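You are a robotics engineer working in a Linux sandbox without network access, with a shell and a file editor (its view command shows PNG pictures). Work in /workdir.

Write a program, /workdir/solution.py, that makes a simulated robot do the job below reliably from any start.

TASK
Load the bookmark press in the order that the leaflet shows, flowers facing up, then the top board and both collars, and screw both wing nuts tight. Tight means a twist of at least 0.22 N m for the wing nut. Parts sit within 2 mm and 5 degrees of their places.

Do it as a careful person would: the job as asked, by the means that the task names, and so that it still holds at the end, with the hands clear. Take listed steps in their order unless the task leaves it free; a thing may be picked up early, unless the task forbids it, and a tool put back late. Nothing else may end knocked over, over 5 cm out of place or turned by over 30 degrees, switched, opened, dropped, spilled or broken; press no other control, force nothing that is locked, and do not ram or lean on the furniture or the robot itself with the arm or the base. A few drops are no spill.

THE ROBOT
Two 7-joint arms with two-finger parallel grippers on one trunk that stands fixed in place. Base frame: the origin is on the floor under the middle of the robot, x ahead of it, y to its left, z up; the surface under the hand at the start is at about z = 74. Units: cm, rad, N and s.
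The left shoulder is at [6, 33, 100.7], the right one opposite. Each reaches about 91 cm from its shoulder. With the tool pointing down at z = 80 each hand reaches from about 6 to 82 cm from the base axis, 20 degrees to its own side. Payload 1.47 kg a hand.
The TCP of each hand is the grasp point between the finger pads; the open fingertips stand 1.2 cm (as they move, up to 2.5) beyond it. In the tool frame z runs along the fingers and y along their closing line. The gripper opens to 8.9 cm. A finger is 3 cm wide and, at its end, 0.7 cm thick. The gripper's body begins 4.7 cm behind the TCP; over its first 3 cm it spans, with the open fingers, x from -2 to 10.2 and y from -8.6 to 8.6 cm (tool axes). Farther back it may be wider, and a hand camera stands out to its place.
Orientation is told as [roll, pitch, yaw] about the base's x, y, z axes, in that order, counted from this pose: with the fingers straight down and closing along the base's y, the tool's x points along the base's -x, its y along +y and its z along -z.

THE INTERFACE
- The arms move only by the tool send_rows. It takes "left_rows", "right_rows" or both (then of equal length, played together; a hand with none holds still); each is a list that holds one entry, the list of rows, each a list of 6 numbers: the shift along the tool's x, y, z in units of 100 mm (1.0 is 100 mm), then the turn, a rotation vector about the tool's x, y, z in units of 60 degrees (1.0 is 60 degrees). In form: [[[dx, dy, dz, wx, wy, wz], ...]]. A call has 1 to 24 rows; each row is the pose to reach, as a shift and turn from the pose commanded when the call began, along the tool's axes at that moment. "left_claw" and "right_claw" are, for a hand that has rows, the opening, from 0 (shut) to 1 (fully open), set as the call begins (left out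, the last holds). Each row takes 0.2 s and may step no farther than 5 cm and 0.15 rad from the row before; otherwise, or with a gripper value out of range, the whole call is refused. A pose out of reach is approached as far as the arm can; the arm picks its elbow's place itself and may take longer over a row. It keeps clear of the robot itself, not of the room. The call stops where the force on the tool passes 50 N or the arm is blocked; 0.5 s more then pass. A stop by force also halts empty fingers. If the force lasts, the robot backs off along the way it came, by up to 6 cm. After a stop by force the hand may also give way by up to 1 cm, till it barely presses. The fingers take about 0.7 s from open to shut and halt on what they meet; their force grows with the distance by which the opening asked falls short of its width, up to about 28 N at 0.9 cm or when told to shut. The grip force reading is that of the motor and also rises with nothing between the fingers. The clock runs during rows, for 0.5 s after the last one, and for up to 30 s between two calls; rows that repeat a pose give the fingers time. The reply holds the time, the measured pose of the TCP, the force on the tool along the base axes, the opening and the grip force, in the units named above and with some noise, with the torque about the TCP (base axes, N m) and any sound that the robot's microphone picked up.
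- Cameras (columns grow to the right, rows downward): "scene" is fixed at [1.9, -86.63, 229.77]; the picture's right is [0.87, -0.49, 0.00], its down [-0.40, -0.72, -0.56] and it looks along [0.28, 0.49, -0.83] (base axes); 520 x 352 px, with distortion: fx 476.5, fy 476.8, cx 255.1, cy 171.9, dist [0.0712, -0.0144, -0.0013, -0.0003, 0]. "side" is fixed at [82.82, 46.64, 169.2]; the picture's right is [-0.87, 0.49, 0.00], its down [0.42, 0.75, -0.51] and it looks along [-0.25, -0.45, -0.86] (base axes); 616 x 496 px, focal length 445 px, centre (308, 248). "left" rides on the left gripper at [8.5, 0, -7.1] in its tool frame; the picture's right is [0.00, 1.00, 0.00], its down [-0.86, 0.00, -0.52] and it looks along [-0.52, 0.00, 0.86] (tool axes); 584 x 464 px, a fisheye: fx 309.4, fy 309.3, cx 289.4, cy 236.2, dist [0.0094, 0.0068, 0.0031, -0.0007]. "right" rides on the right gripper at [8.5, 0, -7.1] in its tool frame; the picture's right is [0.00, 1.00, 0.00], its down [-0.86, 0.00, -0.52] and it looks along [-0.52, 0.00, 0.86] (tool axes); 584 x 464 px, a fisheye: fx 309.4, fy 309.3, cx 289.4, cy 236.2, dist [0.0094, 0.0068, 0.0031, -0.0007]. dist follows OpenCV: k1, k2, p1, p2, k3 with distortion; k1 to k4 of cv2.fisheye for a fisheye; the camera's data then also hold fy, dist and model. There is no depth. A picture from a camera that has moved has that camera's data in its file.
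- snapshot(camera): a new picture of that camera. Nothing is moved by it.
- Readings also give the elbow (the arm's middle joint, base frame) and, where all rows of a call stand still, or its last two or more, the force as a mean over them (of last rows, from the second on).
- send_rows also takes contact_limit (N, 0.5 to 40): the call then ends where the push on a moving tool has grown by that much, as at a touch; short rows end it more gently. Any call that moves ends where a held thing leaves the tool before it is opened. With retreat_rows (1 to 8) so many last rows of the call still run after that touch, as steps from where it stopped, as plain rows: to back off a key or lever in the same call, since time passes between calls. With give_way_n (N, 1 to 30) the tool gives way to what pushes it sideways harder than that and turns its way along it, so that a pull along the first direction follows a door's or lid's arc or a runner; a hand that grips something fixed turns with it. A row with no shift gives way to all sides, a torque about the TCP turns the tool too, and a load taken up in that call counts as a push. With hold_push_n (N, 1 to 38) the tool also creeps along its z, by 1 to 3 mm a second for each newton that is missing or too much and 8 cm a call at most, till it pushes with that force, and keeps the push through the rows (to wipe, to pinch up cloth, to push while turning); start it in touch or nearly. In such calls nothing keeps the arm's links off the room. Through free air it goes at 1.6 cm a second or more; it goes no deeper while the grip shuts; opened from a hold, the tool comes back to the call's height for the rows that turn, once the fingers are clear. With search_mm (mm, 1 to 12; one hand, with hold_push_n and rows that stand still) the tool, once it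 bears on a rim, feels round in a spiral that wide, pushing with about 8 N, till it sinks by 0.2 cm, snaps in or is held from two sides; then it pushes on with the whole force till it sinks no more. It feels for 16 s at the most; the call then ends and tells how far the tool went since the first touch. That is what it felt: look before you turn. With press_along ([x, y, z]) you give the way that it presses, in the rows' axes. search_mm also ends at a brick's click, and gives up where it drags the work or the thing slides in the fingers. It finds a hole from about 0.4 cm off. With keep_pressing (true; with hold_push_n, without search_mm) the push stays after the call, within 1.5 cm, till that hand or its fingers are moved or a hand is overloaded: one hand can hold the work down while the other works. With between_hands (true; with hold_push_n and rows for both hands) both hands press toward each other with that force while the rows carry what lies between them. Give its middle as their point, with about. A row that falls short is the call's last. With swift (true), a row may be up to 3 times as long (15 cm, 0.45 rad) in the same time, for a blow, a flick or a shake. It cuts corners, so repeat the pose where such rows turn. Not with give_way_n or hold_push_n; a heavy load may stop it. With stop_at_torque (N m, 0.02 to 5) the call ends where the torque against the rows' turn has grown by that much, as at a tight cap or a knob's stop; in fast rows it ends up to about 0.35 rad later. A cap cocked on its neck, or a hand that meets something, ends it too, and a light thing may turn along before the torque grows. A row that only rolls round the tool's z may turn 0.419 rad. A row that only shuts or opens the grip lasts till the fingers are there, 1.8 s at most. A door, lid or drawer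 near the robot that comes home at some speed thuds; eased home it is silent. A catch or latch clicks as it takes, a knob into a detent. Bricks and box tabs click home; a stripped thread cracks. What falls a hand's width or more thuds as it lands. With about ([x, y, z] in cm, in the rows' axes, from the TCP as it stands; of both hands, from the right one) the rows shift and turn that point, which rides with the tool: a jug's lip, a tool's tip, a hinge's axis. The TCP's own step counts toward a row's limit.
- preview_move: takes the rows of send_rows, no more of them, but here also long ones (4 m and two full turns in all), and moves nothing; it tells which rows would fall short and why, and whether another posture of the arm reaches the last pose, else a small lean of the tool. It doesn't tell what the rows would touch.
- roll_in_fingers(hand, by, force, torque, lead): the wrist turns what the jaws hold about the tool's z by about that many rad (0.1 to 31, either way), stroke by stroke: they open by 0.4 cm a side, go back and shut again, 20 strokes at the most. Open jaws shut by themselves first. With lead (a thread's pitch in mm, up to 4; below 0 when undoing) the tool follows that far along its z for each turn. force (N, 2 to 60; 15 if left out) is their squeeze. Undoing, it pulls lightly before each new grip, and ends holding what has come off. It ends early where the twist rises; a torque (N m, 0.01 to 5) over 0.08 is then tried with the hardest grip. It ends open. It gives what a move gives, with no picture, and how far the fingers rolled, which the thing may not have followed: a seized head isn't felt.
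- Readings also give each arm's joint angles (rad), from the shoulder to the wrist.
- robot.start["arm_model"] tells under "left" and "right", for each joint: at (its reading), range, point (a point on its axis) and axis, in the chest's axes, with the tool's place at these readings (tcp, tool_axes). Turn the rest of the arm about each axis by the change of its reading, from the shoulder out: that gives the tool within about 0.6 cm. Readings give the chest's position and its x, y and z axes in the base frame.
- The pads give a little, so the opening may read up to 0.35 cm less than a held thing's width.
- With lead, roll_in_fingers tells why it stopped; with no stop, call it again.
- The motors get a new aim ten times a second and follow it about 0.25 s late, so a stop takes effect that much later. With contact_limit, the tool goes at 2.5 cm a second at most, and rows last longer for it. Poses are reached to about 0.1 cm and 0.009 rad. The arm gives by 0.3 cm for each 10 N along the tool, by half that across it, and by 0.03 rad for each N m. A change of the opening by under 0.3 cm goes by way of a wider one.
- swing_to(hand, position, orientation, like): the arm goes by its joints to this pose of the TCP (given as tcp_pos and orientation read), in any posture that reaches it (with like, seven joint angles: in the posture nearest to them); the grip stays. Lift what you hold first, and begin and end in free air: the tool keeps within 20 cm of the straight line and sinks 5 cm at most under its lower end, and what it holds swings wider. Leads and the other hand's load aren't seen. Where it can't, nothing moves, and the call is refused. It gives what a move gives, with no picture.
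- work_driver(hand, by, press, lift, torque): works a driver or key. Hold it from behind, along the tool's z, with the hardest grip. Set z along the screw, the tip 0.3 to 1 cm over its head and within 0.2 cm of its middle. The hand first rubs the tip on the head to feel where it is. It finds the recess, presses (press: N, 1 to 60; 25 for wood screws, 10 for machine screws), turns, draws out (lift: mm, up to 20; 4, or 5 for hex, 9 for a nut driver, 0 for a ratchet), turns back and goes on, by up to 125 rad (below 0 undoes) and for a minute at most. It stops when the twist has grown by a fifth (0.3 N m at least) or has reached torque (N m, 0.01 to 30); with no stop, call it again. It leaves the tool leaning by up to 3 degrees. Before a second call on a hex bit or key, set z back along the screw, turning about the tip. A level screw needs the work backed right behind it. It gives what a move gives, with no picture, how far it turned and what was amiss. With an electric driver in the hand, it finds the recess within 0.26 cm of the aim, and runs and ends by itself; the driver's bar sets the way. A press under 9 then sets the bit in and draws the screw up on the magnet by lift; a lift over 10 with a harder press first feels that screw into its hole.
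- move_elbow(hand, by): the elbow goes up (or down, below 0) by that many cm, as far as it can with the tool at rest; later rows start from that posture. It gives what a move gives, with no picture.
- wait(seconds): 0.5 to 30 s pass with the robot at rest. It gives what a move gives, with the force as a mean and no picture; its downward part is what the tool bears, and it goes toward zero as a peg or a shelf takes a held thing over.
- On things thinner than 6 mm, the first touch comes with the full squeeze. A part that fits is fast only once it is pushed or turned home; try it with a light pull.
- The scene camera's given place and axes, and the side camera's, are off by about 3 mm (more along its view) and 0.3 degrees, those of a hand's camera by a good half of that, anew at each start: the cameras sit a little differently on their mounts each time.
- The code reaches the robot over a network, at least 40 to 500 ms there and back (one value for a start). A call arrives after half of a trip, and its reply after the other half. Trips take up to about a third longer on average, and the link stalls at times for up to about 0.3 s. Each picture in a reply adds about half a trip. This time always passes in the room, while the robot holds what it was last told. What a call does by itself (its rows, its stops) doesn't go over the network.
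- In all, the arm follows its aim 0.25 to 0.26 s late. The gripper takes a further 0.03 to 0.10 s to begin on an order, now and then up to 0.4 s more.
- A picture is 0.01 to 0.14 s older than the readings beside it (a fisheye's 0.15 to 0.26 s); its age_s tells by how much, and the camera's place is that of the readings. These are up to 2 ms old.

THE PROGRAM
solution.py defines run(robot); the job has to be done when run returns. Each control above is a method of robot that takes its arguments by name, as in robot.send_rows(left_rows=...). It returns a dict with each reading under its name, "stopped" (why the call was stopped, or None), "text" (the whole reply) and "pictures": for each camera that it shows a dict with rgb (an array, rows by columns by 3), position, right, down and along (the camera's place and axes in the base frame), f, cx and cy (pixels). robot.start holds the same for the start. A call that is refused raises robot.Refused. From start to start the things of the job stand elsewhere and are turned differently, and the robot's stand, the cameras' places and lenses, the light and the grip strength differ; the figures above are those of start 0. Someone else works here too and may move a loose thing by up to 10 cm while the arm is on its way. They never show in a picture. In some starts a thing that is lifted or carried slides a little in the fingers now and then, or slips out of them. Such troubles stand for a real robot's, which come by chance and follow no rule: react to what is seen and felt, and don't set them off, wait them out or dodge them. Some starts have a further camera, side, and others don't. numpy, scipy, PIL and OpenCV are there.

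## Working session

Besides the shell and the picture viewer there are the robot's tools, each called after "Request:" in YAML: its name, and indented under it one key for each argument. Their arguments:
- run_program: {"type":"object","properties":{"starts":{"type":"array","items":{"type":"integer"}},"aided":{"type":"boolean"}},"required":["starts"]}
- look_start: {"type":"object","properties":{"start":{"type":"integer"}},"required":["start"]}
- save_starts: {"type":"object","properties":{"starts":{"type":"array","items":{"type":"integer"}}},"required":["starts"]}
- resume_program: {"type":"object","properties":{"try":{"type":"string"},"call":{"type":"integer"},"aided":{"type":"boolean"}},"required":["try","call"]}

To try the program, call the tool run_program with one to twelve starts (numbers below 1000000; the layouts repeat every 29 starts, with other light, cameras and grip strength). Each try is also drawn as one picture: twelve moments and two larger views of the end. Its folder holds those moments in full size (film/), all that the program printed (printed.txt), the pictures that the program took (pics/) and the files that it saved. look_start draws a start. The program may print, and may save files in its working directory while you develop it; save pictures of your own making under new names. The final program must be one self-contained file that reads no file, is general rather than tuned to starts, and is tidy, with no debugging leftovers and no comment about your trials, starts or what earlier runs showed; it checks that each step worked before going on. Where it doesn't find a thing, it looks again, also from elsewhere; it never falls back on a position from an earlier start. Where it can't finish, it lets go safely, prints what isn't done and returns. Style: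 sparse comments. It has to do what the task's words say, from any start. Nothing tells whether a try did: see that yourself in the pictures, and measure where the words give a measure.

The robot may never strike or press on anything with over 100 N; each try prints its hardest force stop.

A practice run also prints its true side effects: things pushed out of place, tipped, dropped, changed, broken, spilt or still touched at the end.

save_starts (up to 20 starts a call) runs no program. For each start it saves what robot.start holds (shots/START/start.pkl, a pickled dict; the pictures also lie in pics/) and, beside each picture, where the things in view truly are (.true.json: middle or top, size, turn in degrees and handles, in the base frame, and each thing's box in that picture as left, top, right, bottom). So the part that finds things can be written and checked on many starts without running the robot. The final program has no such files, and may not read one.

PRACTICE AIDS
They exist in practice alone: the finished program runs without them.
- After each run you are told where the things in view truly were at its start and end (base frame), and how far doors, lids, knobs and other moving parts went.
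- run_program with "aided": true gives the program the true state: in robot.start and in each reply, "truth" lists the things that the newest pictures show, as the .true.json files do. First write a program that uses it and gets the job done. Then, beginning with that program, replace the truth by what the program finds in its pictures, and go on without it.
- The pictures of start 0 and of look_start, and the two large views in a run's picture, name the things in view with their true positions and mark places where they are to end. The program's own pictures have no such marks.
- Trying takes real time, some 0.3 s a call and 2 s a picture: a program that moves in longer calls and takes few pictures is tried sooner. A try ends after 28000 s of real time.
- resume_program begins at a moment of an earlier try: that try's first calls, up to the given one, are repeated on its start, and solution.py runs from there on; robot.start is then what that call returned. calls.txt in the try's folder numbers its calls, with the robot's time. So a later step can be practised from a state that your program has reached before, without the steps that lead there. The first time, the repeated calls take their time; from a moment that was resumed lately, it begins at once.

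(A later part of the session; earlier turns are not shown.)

```bash
cd /workdir && ls && ls dev && wc -l src/*.py && ls runs | tail -15
```

```text
dev
pics
runs
shots
solution.py
src
start0
view
ba0.py
build.py
cam.py
collect.py
common.py
cover.py
cover2.py
cover3.py
data.py
debug.py
ed.py
final_v7.py
kin.py
lands.py
looks.py
mini.py
mont.py
nutset.py
plan.py
pm.py
src_draft
src_v7
src_v7b
tl.sh
top.py
x_dead.py
x_drop.py
x_flip.py
x_lean.py
x_mix.py
x_mix2.py
x_nut1.py
x_nut2.py
x_tight.py
x_topple.py
yaw.py
  165 src/a_head.py
  571 src/b_see.py
  283 src/c_arm.py
  946 src/d_job.py
 1965 total
026_start459
026_start460
026_start461
027_start462
027_start463
027_start464
027_start465
027_start466
027_start467
027_start468
027_start469
027_start470
027_start471
027_start472
027_start473
```

```bash
cd /workdir && cat src/a_head.py src/b_see.py
```

```text
"""Loads the bookmark press and screws its wing nuts tight. Units: cm, rad, N."""
import contextlib
import functools
import itertools

import cv2
import numpy as np
from scipy.spatial.transform import Rotation

TABLE = 74.0
ORDER = ("felt", "pink", "card", "white", "card", "blue", "felt", "board")
PLAIN = ("card", "felt", "glare")
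SIZE = {
    "base": (23.0, 5.8, 1.6), "board": (20.6, 5.2, 1.2), "felt": (20.6, 5.2, 0.5),
    "card": (20.6, 5.2, 0.4), "pink": (20.6, 5.2, 0.3), "white": (20.6, 5.2, 0.3),
    "blue": (20.6, 5.2, 0.3), "collar": (2.0, 2.0, 1.0), "nut": (3.8, 1.5, 2.1),
    "toppled collar": (1.0, 2.0, 1.95), "toppled nut": (2.8, 3.6, 1.5), "rest": (13.2, 33.0, 1.2),
}
STUD_X, STUD_R, STUD_TOP, TIP_R, HOLE_R = 8.8, 0.3, 7.3, 0.225, 0.425
TIP_Z = TABLE + STUD_TOP
HUB_R, HUB_TOP, LEAD_IN, PITCH = 0.735, 0.88, 0.25, 0.1
RAIL_TOP, RAIL_X, SLOTS = 1.2, 6.2, (-12.3, -4.1, 4.1, 12.3)
FULL_OPENING = 8.86
TIGHT = 0.36
UP = np.array([0.0, 0.0, 1.0])


class Trouble(Exception):
    """A step that could not be done."""


class Lost(Exception):
    """A part is not where it should be; the argument is where it was last known."""


class Unreached(Exception):
    """An arm did not get to a pose that was thought to be within its reach."""


def vec(*values):
    return np.array(values, float)


def norm(v):
    return np.linalg.norm(v, axis=-1)


def rot(*v):
    return Rotation.from_rotvec(v).as_matrix()


def rotvec(R):
    return Rotation.from_matrix(R).as_rotvec()


def rot_onto(a, b):
    """The least rotation that takes the unit vector a to b."""
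    axis = np.cross(a, b)
    return rot(*axis / (norm(axis) + 1e-12) * np.arctan2(norm(axis), a @ b))


def wrap(angle, period=2 * np.pi):
    return (angle + period / 2) % period - period / 2


def heading(angle):
    return vec(np.cos(angle), np.sin(angle), 0)


def grid(*axes):
    return np.stack(np.meshgrid(*axes, indexing="ij"), -1).reshape(-1, len(axes)).astype(float)


def either_way(*sizes):
    return [0.0] + [sign * size for size in sizes for sign in (1, -1)]


class Pose:
    def __init__(self, p, R=np.eye(3)):
        self.p, self.R = np.array(p, float), R

    def __mul__(self, other):
        return Pose(self.at(other.p), self.R @ other.R)

    def at(self, points):
        return np.asarray(points) @ self.R.T + self.p

    def local(self, points):
        return (np.asarray(points) - self.p) @ self.R

    def inv(self):
        return Pose(-self.p @ self.R, self.R.T)

    def moved(self, shift):
        return Pose(self.p + shift, self.R)

    def turned(self, angle):
        return Pose(self.p, rot(0, 0, angle) @ self.R)

    def raised_to(self, z):
        return Pose([self.p[0], self.p[1], z], self.R)

    @property
    def yaw(self):
        return np.arctan2(self.R[1, 0], self.R[0, 0])

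    @property
    def tilt(self):
        return np.arccos(min(1.0, abs(self.R[2, 2])))


def level(x, y, z, yaw=0.0):
    return Pose([x, y, z], rot(0, 0, yaw))


def pointing_down(p, head, lean=0.0, roll=0.0):
    """Tool pose with its camera toward `head` and its fingers leaning that way."""
    return Pose(p, rot(0, 0, head) @ rot(0, -lean, 0) @ rot(np.pi + roll, 0, 0))


def trail(pose, x, *legs):
    """The poses of a flat part that is drawn along by the point x of its middle line, its far end trailing."""
    poses, (p, yaw) = [pose], (pose.at([x, 0, 0]), pose.yaw)
    for leg in legs:
        count = round(20 * norm(leg) / sum(map(norm, legs)))
        for _ in range(count):
            p, yaw = p + leg / count, yaw + (x and leg / count @ heading(yaw + np.pi / 2) / (x + 10 * np.sign(x)))
            poses.append(level(*p - x * heading(yaw), yaw))
    return poses


def fingertip(opening):
    return np.interp(opening, [0, 1.1, 2.2, 3.63, 5.32, 6.65, 8.88], [2.46, 2.53, 2.52, 2.43, 2.22, 1.94, 1.22])


class Thing:
    """A part, posed by the middle of its underside."""

    def __init__(self, kind, pose, score=0.0, face_down=False):
        self.kind, self.pose, self.score, self.face_down = kind, pose, score, face_down

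    def put(self, pose):
        return Thing(self.kind, pose, self.score, self.face_down)

    @property
    def size(self):
        return SIZE[self.kind]

    @property
    def small(self):
        return self.size[0] < 5

    @property
    def toppled(self):
        return self.kind.startswith("toppled")

    def body(self, step=0.6, grow=0.0):
        length, width, height = self.size
        axes = [np.linspace(-d / 2 - grow, d / 2 + grow, int(d / step) + 2) for d in (length, width)]
        return self.pose.at(grid(*axes, [0, height]))

    def covers(self, point, grow=0.0):
        return (abs(self.pose.local(point)[..., :2]) < np.array(self.size[:2]) / 2 + grow).all(-1)


# ---------------------------------------------------------------- seeing


class View:
    """A hand camera's picture. `fix` is that camera's mounting error, shared by its views."""

    def __init__(self, picture, fix, tool, opening):
        self.rgb, self.fix, self.tool = picture["rgb"].astype(np.float32), fix, tool
        u, _, v = np.linalg.svd(np.array([picture[k] for k in ("right", "down", "along")], float).T)
        self.given = Pose(picture["position"], u @ v)
        self.focal = vec(picture["f"], picture.get("fy", picture["f"]))
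        self.centre = vec(picture["cx"], picture["cy"])
        self.lens = np.r_[np.array(picture["dist"])[3::-1], 1]
        rows, cols = np.indices(self.rgb.shape[:2])
        self.free = (np.hypot(cols - self.centre[0], rows - self.centre[1]) < 325).astype(np.uint8)
        self.free = cv2.copyMakeBorder(self.free[3:-3, 3:-3], 3, 3, 3, 3, cv2.BORDER_CONSTANT, value=0)
        inner, tip = opening / 2, fingertip(opening)
        self.hide(tool.at(grid([-2, 2], [-4, 0, 4], [-4.4, -6])))
        for side in (-1, 1):
            self.hide(tool.at(grid([-1.65, 1.65], [side * (inner - 0.1), side * (inner + 1.1)], [tip, tip - 4.5])))
            knuckle = grid([-1.7, 1.7], [side * inner, side * (inner + 2.0)], [tip - 3.9])
            self.hide(tool.at(np.r_[knuckle, grid([-1.7, 1.7], [side * 2.5, side * 7.5], [-5.0, -6.0])]))

    @property
    def camera(self):
        return self.given * Pose(self.fix[:3], rot(*self.fix[3:]))

    def pixel(self, points):
        q = self.camera.local(points)
        r = np.hypot(q[..., 0], q[..., 1]) + 1e-9
        angle = np.minimum(np.arctan2(r, q[..., 2]), 1.5)
        return q[..., :2] * (angle * np.polyval(self.lens, angle ** 2) / r)[..., None] * self.focal + self.centre

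    def hide(self, points):
        cv2.fillConvexPoly(self.free, cv2.convexHull(self.pixel(points).round().astype(np.int32)), 0)

    def read(self, image, pixels):
        pixels = pixels.astype(np.float32)
        return cv2.remap(image, pixels[..., 0], pixels[..., 1], cv2.INTER_LINEAR)

    def sees(self, points):
        return self.read(self.free, self.pixel(points)[None])[0] > 0

    def colours(self, points):
        """Log colours at those of the points that are in sight."""
        return np.log(self.read(self.rgb, self.pixel(points)[None])[0][self.sees(points)] + 10)


def line(a, b, count):
    a, b = np.array(a, float), np.array(b, float)
    return a + (b - a) * ((np.arange(count) + 0.5) / count)[:, None], np.tile((b - a) / norm(b - a), (count, 1))


def arc(x, z, radius, count, middle=0.0, span=2 * np.pi):
    a = middle + span * ((np.arange(count) + 0.5) / count - 0.5)
    return np.c_[x + radius * np.cos(a), radius * np.sin(a), 0 * a + z], np.c_[-np.sin(a), np.cos(a), 0 * a]


def flanks(x, low, high, radius, eye, count):
    side = radius * heading(np.arctan2(eye[1], eye[0] - x) + np.pi / 2)
    return [line(vec(x, 0, low) + s * side, vec(x, 0, high) + s * side, count) for s in (-1, 1)]


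def outline(kind, eye):
    """A part's edges as seen from `eye`, in its own axes: features of (points, tangents)."""
    if kind == "tip":
        return [arc(0, 0, TIP_R, 20)]
    if kind == "studs":
        return [arc(x, STUD_TOP, TIP_R, 16) if abs(eye[0] - x) + abs(eye[1]) < 0.45 * (eye[2] - STUD_TOP)
                else join(flanks(x, STUD_TOP - 1.6, STUD_TOP - 0.1, STUD_R, eye, 10)) for x in (-STUD_X, STUD_X)]
    if kind == "toppled collar":
        flat = Pose([-0.5, 0, 0.95], rot(0, np.pi / 2, 0))
        x, y, z = flat.local(eye)
        rims = [arc(0, end, 1.0, 16, np.arctan2(y, x), 6.2 if whole else 2.6) for end, whole in ((0, z < 0), (1, z > 1))]
        return [(flat.at(p), t @ flat.R.T) for p, t in rims + [join(flanks(0, 0.1, 0.9, 1.0, (x, y), 5))]]
    length, width, height = SIZE[kind]
    facing = np.arctan2(eye[1], eye[0])
    if kind == "rest":
        return [join([line([x + d, y - 4, height], [x + d, y + 4, height], 8)
                      for x in (-RAIL_X, RAIL_X) for d in (-0.38, 0.38)]) for y in SLOTS]
    if kind == "collar":
        return [arc(0, height, 1.0, 32), arc(0, height, 0.35, 14)]
    if kind == "nut":
        hub = [arc(0, HUB_TOP, HUB_R, 20, s * np.pi / 2, 2.4) for s in (-1, 1)]
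        foot = [arc(0, 0, HUB_R, 5, facing + s * 0.7, 0.6) for s in (-1, 1)]
        wings = [[line([s * 0.7, y, 1.2], [s * 1.2, y, 2.0], 3) for y in (-0.15, 0.15)]
                 + [line([s * 1.2, y, 2.05], [s * 1.8, y, 2.0], 4) for y in (-0.15, 0.15)] for s in (-1, 1)]
        return [join(hub), join(foot)] + [join(w) for w in wings]
    bevel = 0.05 * (height > 1)
    x, y = length / 2 - bevel, width / 2 - bevel
    features = []
    for s in (-1, 1):
        for a, b, count, outside in (([-x + 0.3, s * y], [x - 0.3, s * y], 32, s * eye[1] > y),
                                     ([s * x, -y + 0.3], [s * x, y - 0.3], 14, s * eye[0] > x)):
            z = height / 2 if outside and height < 1 else height - bevel / 2
            features.append(line(a + [z], b + [z], count))
    if kind == "base":
        return features + outline("studs", eye)
    return features + [arc(s * STUD_X, height, HOLE_R, 12) for s in (-1, 1)]


def join(features):
    return tuple(np.concatenate(part) for part in zip(*features))


def match_edges(view, thing, reach, faintest=0.03):
    """Searches `reach` pixels across each edge. Gives points, pixel errors, their gradients and features."""
    features = outline(thing.kind, thing.pose.local(view.camera.p))
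    label = np.concatenate([np.full(len(f[0]), i) for i, f in enumerate(features)])
    local, tangents = join(features)
    points = thing.pose.at(local)
    pixels = view.pixel(points)
    slope = np.stack([view.pixel(points + 0.01 * axis) - pixels for axis in np.eye(3)], -1) / 0.01
    along = np.einsum("nij,nj->ni", slope, tangents @ thing.pose.R.T)
    along /= norm(along)[:, None] + 1e-9
    across = along[:, ::-1] * [1, -1]
    steps = np.arange(-reach - 1, reach + 1.01, 0.5)
    probes = pixels[:, None] + across[:, None] * steps[:, None]
    profile = sum(view.read(view.rgb, probes + k * along[:, None]) for k in (-0.8, 0, 0.8)) / 3
    strength = norm(tint((profile[:, 2:] - profile[:, :-2]) / (profile.mean(1, keepdims=True) + 25)))
    a, b, c = strength[:, :-2], strength[:, 1:-1], strength[:, 2:]
    peaks = np.sqrt(b) * (b >= a) * (b > c) * np.exp(-0.8 * (steps[2:-2] / reach) ** 2)
    pick = np.arange(len(points)), peaks.argmax(1)
    error = steps[2:-2][pick[1]] + 0.25 * (a - c)[pick] / np.minimum((a - 2 * b + c)[pick], -1e-6)
    error[(b[pick] < faintest) | (peaks[pick] == 0)] = 99
    seen = view.read(view.free, probes[:, [0, len(steps) // 2, -1]]).all(1)
    return points[seen], error[seen], np.einsum("ni,nij->nj", across, slope)[seen], label[seen]


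def tint(change):
    """Weighs a relative change of colour: hue counts for more than brightness, which the wood grain varies."""
    return 1.4 * (change - 0.55 * change.mean(-1, keepdims=True))


def support(view, thing):
    """For each feature in sight, the share of it that the picture bears out."""
    _, error, _, label = match_edges(view, thing, 3, 0.055)
    return {i: np.mean(abs(error[label == i]) < 1.1) for i in set(label) if (label == i).sum() > 4}


def pose_rows(points, gradient, pose):
    return np.c_[gradient @ pose.R, np.cross(points - pose.p, gradient) @ pose.R]


def weights(error, reach):
    return (abs(error) < 50) / (1 + (error / (0.25 * reach)) ** 2) / 0.6 ** 2


def upright(shift, turn):
    return vec(shift, shift, 0.005, 0.001, 0.001, turn)


# How far a part may be off its guessed pose, along and about its own axes.
FLAT = vec(9, 9, 0.01, 0.001, 0.001, 1)
LOOSE = vec(9, 9, 1, 0.3, 0.1, 1)
FALLEN = vec(9, 9, 2, 0.4, 0.2, 1)
IN_JAWS = vec(1.5, 0.1, 0.3, 0.002, 0.15, 0.02)


def refine(views, thing, slack=FLAT, reaches=(7, 7, 5, 4, 3, 2, 2)):
    """Fits the part's pose to the edges in the pictures."""
    thing, total = thing.put(thing.pose), np.zeros(6)
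    for reach in reaches:
        points, error, gradient, _ = join([match_edges(view, thing, reach) for view in views])
        rows, w = pose_rows(points, gradient, thing.pose), weights(error, reach)
        stiffness = np.diag(1 / slack ** 2)
        step = np.linalg.solve(rows.T * w @ rows + stiffness + np.eye(6), rows.T * w @ error - stiffness @ total)
        thing.pose, total = thing.pose * Pose(step[:3], rot(*step[3:])), total + step
    return thing


def calibrate(views, things):
    """Adjusts both cameras' mounting errors together with the poses of level parts."""
    fixes = list({id(v.fix): v.fix for v in views}.values())
    slot = {id(f): 6 * i for i, f in enumerate(fixes + things)}
    slack = np.r_[np.tile([0.3] * 3 + [0.004] * 3, len(fixes)), np.tile(FLAT / 3, len(things))]
    total = np.r_[np.concatenate(fixes), np.zeros(6 * len(things))]
    for reach in (8, 7, 6, 5, 4, 3, 3, 2, 2, 2):
        lhs, rhs = np.diag(1 / slack ** 2), -total / slack ** 2
        for view, thing in itertools.product(views, things):
            points, error, gradient, _ = match_edges(view, thing, reach)
            rows = np.c_[-pose_rows(points, gradient, view.camera), pose_rows(points, gradient, thing.pose)]
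            index = np.r_[slot[id(view.fix)] + np.arange(6), slot[id(thing)] + np.arange(6)]
            w = weights(error, reach)
            lhs[np.ix_(index, index)] += rows.T * w @ rows
            rhs[index] += rows.T * w @ error
        steps = np.linalg.solve(lhs, rhs).reshape(-1, 6)
        total += steps.ravel()
        for fix, step in zip(fixes, steps):
            fix += step
        for thing, step in zip(things, steps[len(fixes):]):
            thing.pose = thing.pose * Pose(step[:3], rot(*step[3:]))


class Plan:
    """A picture redrawn from above at height z, as a field of edge directions."""
    PAD = 45

    def __init__(self, view, z, cell, soft):
        self.z, self.cell = z, cell
        eye = view.camera.p
        span = min(48.0, 2.0 * (eye[2] - z))
        low, high = np.maximum(eye[:2] - span, [15, -75]), np.minimum(eye[:2] + span, [108, 75])
        x, y = np.meshgrid(*(np.arange(a, b, cell) for a, b in zip(low, high)))
        self.points = np.stack([x, y, 0 * x + z], -1)
        pixels = view.pixel(self.points)
< truncated lines 372-448 >
...mum(abs(np.concatenate([match_edges(view, thing, 3)[1] for view in views])), 1.5).mean()


def lay_flat(views, thing):
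    """Refits a plate as lying level, if it nearly does so on the table or on a rest."""
    for z in (TABLE, TABLE + RAIL_TOP):
        if abs(thing.pose.p[2] - z) < 0.5 and thing.pose.tilt < 0.2:
            flat = refine(views, thing.put(level(*thing.pose.p[:2], z, thing.pose.yaw)), FLAT, (5, 4, 3, 2, 2))
            if misfit(views, flat) < misfit(views, thing) + 0.08:
                return flat
    return thing


def best_fit(views, guesses, reaches):
    """The best of the fits from these guesses and from the last one rolled, since a side may pass for an edge."""
    pivot = Pose([0, 0, guesses[-1].size[2]])
    rolled = [guesses[-1].put(guesses[-1].pose * pivot * Pose([0, 0, 0], rot(roll, 0, 0)) * pivot.inv())
              for roll in (-0.24, -0.12, 0.12, 0.24)]
    fits = [refine(views, guess, LOOSE, reaches) for guess in guesses + rolled]
    return lay_flat(views, max(fits, key=lambda fit: sum(quality(view, fit, 4) for view in views)))


def fit_plate(view, guess):
    """The plate that lies about as the guess does, of whatever kind its face shows; None if there is none."""
    guess = refine([view], guess, LOOSE, (4, 4, 3, 3, 2, 2))
    face = quality(view, guess) > 0.7 and plate_kind(view, guess.pose, guess.size[2])
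    if not face:
        return None
    kind, trust = ("card", 0.1) if face == "glare" else (face, 1.0)
    plate = Thing(kind, guess.pose * Pose([0, 0, guess.size[2] - SIZE[kind][2]]))
    plate = lay_flat([view], refine([view], plate, LOOSE, (4, 3, 3, 2, 2)))
    plate.score = trust * quality(view, plate)
    whole = plate.score > 0.8 * trust and min(support(view, plate).values()) > 0.3
    return plate if whole and -1.2 < plate.body(30)[:, 2].min() - TABLE < 2.8 else None


def spot_plates(view):
    plan, found = Plan(view, TABLE + 1.6, 0.3, 0.07), []
    for score, p, yaw in plan.candidates(rectangle("card"), PLATE_YAWS, 0.24, 2.5):
        shapes = [("card", 0)] + [("board", roll) for roll in either_way(0.3) if score > 0.35]
        fits = (fit_plate(view, Thing(kind, level(*p, yaw) * Pose([0, 0, -SIZE[kind][2]], rot(roll, 0, 0))))
                for kind, roll in shapes)
        found += itertools.islice(filter(None, fits), 1)
    return distinct(found)


def guess_fallen(views, kind, about):
    """Poses near a place at which a plate may be lying, leaning or propped on a stud."""
    postures = {TABLE + 2: grid(either_way(0.55), [0], [0]), TIP_Z - 1.5: grid([0], either_way(0.35), [0])}
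    for view, (z, tilts) in itertools.product(views, postures.items()):
        places = Plan(view, z, 0.3, 0.07).candidates(rectangle(kind), PLATE_YAWS, 0.12, 1.8)
        for (_, p, yaw), tilt in itertools.product(places, tilts):
            if norm((p - about)[:2]) < 16:
                yield level(*p, yaw) * Pose([0, 0, -0.4], rot(*tilt))


def spot_fallen(views, kind, about, guesses):
    """The plates at those guesses that may be of that kind, either way up, the likeliest first."""
    def facing(pose):
        return [view for view in views if pose.local(view.camera.p)[2] > 6]

    found, ranked = [], []
    for guess in (pose for pose in guesses if len(facing(pose)) > 1):
        plate = refine(facing(guess), Thing(kind, guess), FALLEN, (16, 14, 12, 10, 8, 6, 4, 3, 2))
        plate.score = np.mean([quality(view, plate, 3) for view in facing(guess)])
        if plate.score > 0.65:
            found.append(plate)
    for plate in (lay_flat(views, plate) for plate in distinct(found, coincide)):
        faces = [plate_kind(view, plate.pose, plate.size[2]) for view in facing(plate.pose)]
        debug("fallen", plate.pose.p, plate.pose.tilt, plate.score, faces)  #DBG
        if kind in faces or 2 * sum(face in PLAIN for face in faces) > len(faces):
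            plate.face_down = kind not in (*faces, *PLAIN)
            ranked.append((norm((plate.pose.p - about)[:2]) - 20 * faces.count(kind), plate))
    return [plate for _, plate in sorted(ranked, key=lambda entry: entry[0])]


def looks_like(view, plate):
    """False if the face is that of another kind of plate. Bare wood, card and felt may look alike."""
    alike = {"base": PLAIN, "card": PLAIN, "felt": PLAIN, "board": ("card", "glare")}.get(plate.kind, ())
    return plate_kind(view, plate.pose, plate.size[2]) in (None, plate.kind, *alike)


def spot_press(view, kind="base", z=TABLE):
    """The press, by its uppermost part, which is of that kind and has its underside at z."""
    plan, found = Plan(view, z + SIZE[kind][2], 0.3, 0.07), []
    for _, p, yaw in plan.candidates(rectangle(kind), PLATE_YAWS, 0.24, 2.5):
        top = refine([view], Thing(kind, level(*p[:2], z, yaw)), FLAT, (5, 4, 3, 3, 2, 2))
        studs = 1.0 if kind == "board" else quality(view, Thing("studs", top.pose.raised_to(TABLE)), 1)
        top.score = (2 * edge_share(view, top) + studs) / 3
        if top.score > 0.75 and looks_like(view, top):
            found.append(top)
    return distinct(found)


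def edge_share(view, plate):
    """How well the picture bears out a plate's sides and ends, of which one may be out of sight."""
    shares = [share for feature, share in support(view, plate).items() if feature < 4]
    return float(np.mean(shares)) if len(shares) > 2 else 0.0


def fit_studs(view, base):
    return refine([view], Thing("studs", base.raised_to(TABLE)), upright(0.1, 0.01), (4, 3, 3, 2, 2))


def threaded_share(view, plate):
    """How well the picture bears out a plate's edges, its holes, and the studs that stand in them."""
    holes = [share for feature, share in support(view, plate).items() if feature > 3]
    studs = list(support(view, fit_studs(view, plate.pose)).values())
    return (edge_share(view, plate) + np.mean(holes or 0) + np.mean(studs or 0)) / 3


def spot_tip(view, expected, reach):
    """Where the bright tip of a stud is, seen from above; None if it isn't near the expected place."""
    shifts = grid(*[np.arange(-reach, reach + 0.01, 0.03)] * 2, [0])
    disc, rim = (view.read(view.rgb, view.pixel(expected + shifts[:, None] + ring)).min(-1) for ring in
                 (np.r_[arc(0, 0, 0.16, 10)[0], arc(0, 0, 0.06, 3)[0]], arc(0, 0, 0.275, 16)[0]))
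    score = np.log((np.percentile(disc, 20, axis=1) + 20) / (np.percentile(rim, 75, axis=1) + 20))
    tip = refine([view], Thing("tip", Pose(expected + shifts[score.argmax()])), FLAT, (2, 2, 2))
    debug("tip", tip.pose.p - expected, score.max(), quality(view, tip))  #DBG
    return tip.pose.p if score.max() > 0.15 and score.max() + quality(view, tip) > 0.8 else None


def wing_yaw(view, nut):
    """The yaw at which the most grey lies where the tops of the wings would be."""
    tops = np.array([[s * x, 0, z] for s in (-1, 1) for x, z in ((0.9, 1.6), (1.1, 1.9), (1.35, 2.1), (1.6, 2.05))])
    yaws = np.arange(45) * np.pi / 45
    points = np.array([(nut.pose * level(0, 0, 0, yaw)).at(tops) for yaw in yaws])
    blue = np.log(view.read(view.rgb, view.pixel(points)) + 10) @ vec(-0.7, 0, 1)
    return yaws[blue.mean(1).argmax()]


def small_kind(view, p):
    """Whether the ring round `p` is brass or steel, as against what lies about it."""
    ring, about = view.colours(p + arc(0, 0, 0.52, 16)[0]), view.colours(p + arc(0, 0, 2.3, 24)[0])
    if len(ring) < 12 or len(about) < 12:
        return None
    green, blue = hues(np.median(ring, 0))
    table_green, table_blue = hues(np.median(about, 0))
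    if not (-0.55 < table_green < -0.03 and table_blue < -0.15):
        return None
    if np.median(ring[:, :2]) > np.log(255):
        return "glare"
    if blue - green < table_blue - table_green - 0.12 or (green > table_green + 0.1 and blue < green - 0.3):
        return "collar"
    return "nut" if blue > table_blue + 0.2 and blue > -0.45 else None


def fit_small(view, kind, p, reaches):
    part = Thing(kind, level(*p))
    if kind == "nut":
        part.pose = level(*p, wing_yaw(view, part))
    return refine([view], part, FLAT, reaches)


def fit_toppled_collar(view, p):
    fits = (refine([view], Thing("toppled collar", level(*p, yaw))) for yaw in np.arange(12) * np.pi / 12)
    return max(fits, key=lambda fit: quality(view, fit))


def spot_small(view, z=TABLE):
    """The collars and nuts that stand at that height."""
    plan, found = Plan(view, z + 0.95, 0.12, 0.1), []
    for kind, radius in (("collar", 1.0), ("nut", HUB_R)):
        rings = [arc(0, 0, radius, 8, a, np.pi / 2) for a in np.arange(4) * np.pi / 2] + [arc(0, 0, 0.33, 8)]
        for score, p, _ in plan.candidates(rings, [0], 0.3, 1.5):
            if small_kind(view, p) in (kind, "glare"):
                part = fit_small(view, kind, [*p[:2], z], (3, 3, 2, 2))
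                part.score = score + 0.3 * quality(view, part)
                if part.score > 0.55:
                    found.append(part)
    return distinct(found)


# A wing's outline, and the pitch and roll of a nut that stands, lies on its side or rests on its wings.
WING = ((0.65, 0.9), (0.95, 2.1), (1.55, 2.1), (1.82, 1.75), (1.8, 1.35), (1.15, 0.35), (0.735, 0.15))
POSTURES = ((0, 0), (1.57, 0), (1.57, 0.3), (1.57, -0.3), (2.03, 0))


def steel(view, xs, ys):
    """How grey the picture is over that grid, at the height of a nut's middle, and where it shows the grid."""
    pixels = view.pixel(grid(xs, ys, [TABLE + 0.8]).reshape(len(xs), len(ys), 3))
    return hues(np.log(view.read(view.rgb, pixels) + 10))[1], view.read(view.free, pixels)


def steel_spots(views):
    """The places at which two of the pictures show something small and grey."""
    xs, ys, near = np.arange(25, 95, 0.25), np.arange(-60, 60, 0.25), np.ones((17, 17))
    maps = [np.zeros((len(xs), len(ys)))]
    for grey, seen in (steel(view, xs, ys) for view in views):
        maps.append(cv2.morphologyEx(cv2.GaussianBlur(grey, (0, 0), 2), cv2.MORPH_TOPHAT, near) * cv2.erode(seen, near))
    score = np.sort(maps, 0)[-2]
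    return [vec(xs[i], ys[j], TABLE) for i, j in np.argwhere((score > 0.15) & (score == cv2.dilate(score, near)))]


def nut_solids(pitch, roll, yaw):
    """The hub and wings of a nut that lies so, with the middle between its wing tips over the origin."""
    hub = np.r_[arc(0, 0, HUB_R, 14)[0], arc(0, HUB_TOP, HUB_R, 14)[0]]
    wings = np.array([(x, y, z) for y, z in WING for x in (-0.15, 0.15)])
    R = rot(0, 0, yaw) @ rot(0, pitch, 0) @ rot(0, 0, roll)
    solids = [(points - 1.4 * UP) @ R.T for points in (hub, wings, wings * [1, -1, 1])]
    return [points - np.concatenate(solids)[:, 2].min() * UP for points in solids]


def match_nut(views, p, cell=0.1, half=28):
    """The nut near `p` whose silhouettes fit the pictures best. The wings of a toppled one point along its x."""
    offsets, best = cell * np.arange(-half - 16, half + 17), Thing("nut", Pose(p))
    patches = [(view.camera.p - p, *steel(view, p[0] + offsets, p[1] + offsets)) for view in views]
    patches = [(eye / eye[2], grey) for eye, grey, seen in patches if seen[half:-half, half:-half].all()]
    for (pitch, roll), yaw in itertools.product(POSTURES if patches else (), np.arange(30) * np.pi / 15):
        fit, solids = 0, nut_solids(pitch, roll, yaw)
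        for ray, grey in patches:
            stencil = np.zeros((2 * half + 1,) * 2, np.float32)
            for points in solids:
                shadow = (points - (points[:, 2:] - 0.8) * ray)[:, 1::-1] / cell + half
                cv2.fillConvexPoly(stencil, cv2.convexHull(np.rint(shadow).astype(np.int32)), 1)
            fit += cv2.matchTemplate(grey, stencil, cv2.TM_CCOEFF_NORMED) / len(patches)
        if fit.max() > best.score:
            x, y = p[:2] + offsets[half:][list(np.unravel_index(fit.argmax(), fit.shape))]
            kind, turn = ("toppled nut", 0) if pitch else ("nut", np.pi / 2)
            best = Thing(kind, level(x, y, TABLE, yaw + turn), fit.max())
            best.pitch = pitch, roll, len(patches)  #DBG
    patches and debug("match", p, best.kind, best.pose.p, best.pose.yaw, best.score, getattr(best, "pitch", ""))  #DBG
    return best


def same_place(a, b):
    return a.small == b.small and norm((a.pose.p - b.pose.p)[:2]) < (1.5 if a.small else 3.5)


def coincide(a, b):
    return norm(a.pose.p - b.pose.p) < 0.8 and abs(wrap(a.pose.yaw - b.pose.yaw, np.pi)) < 0.06


def distinct(things, same=same_place):
    """Keeps the best of those that claim the same place."""
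    kept = []
    for thing in sorted(things, key=lambda t: -t.score):
        if not any(same(thing, other) for other in kept):
            kept.append(thing)
    return kept


def bars(rest):
    """Points on the rails and cross bars of a rest."""
    return rest.pose.at(np.r_[grid([-6.6, -5.8, 5.8, 6.6], np.linspace(-16.5, 16.5, 56), [RAIL_TOP]),
                              grid(np.linspace(-6, 6, 21), [-16.4, -15.8, -15.2, 15.2, 15.8, 16.4], [0.4])])


def spot_rests(views, plates):
    """The rests under the plates that lie on rails."""
    rests = []
    for plate in plates:
        if abs(plate.pose.p[2] - TABLE - RAIL_TOP) < 0.15 and plate.pose.tilt < 0.02:
            for y in SLOTS:
                rest = Thing("rest", (plate.pose * Pose([0, -y, 0])).raised_to(TABLE))
                slots = rest.pose.at(grid([0], SLOTS, [RAIL_TOP]))
                shares = [support(view, rest) for view in views]
                rest.score = sum(2.0 if min(norm(p.pose.p - slot) for p in plates) < 0.8
                                 else np.mean([s[i] for s in shares if i in s] or [0]) for i, slot in enumerate(slots))
                rests.append(rest)
    kept = []
    for rest in sorted(rests, key=lambda t: -t.score):
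        if rest.score > 4.5 and all(norm(rest.pose.p - other.pose.p) > 27 for other in kept):
            kept.append(rest)
    return kept


def spot_leaflet(views):
    """The middle of the leaflet's lower edge: a long step from wood to white paper."""
    cell = 0.5
    x, y = np.meshgrid(np.arange(60, 105, cell), np.arange(-65, 65, cell))
    white, count = np.zeros(x.shape), np.full(x.shape, 0.1)
    for view in views:
        pixels = view.pixel(np.stack([x, y, 0 * x + TABLE], -1))
        seen = view.read(view.free, pixels)
        white += seen * (hues(np.log(view.read(view.rgb, pixels) + 10))[1] > -0.33)
        count += seen
    best, edge, beside = (0.5, None), np.arange(-20.5, 21, cell), [-24, -23, -22, 22, 23, 24]
    for yaw in np.linspace(-0.3, 0.3, 21):
        kernel = np.zeros((111, 111))
        for xs, ys, weight in (([0.5, 1], edge, 1), ([-0.5, -1], edge, -0.7), ([0.5, 1], beside, -0.3)):
            index = np.rint(level(0, 0, 0, yaw).at(grid(xs, ys, [0]))[:, 1::-1] / cell).astype(int) + 55
            np.add.at(kernel, tuple(index.T), weight / len(index))
        score = cv2.filter2D(white / count, -1, kernel, borderType=cv2.BORDER_CONSTANT)
        if score.max() > best[0]:
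            best = score.max(), level(x.flat[score.argmax()], y.flat[score.argmax()], TABLE, yaw)
    return best[1]
```

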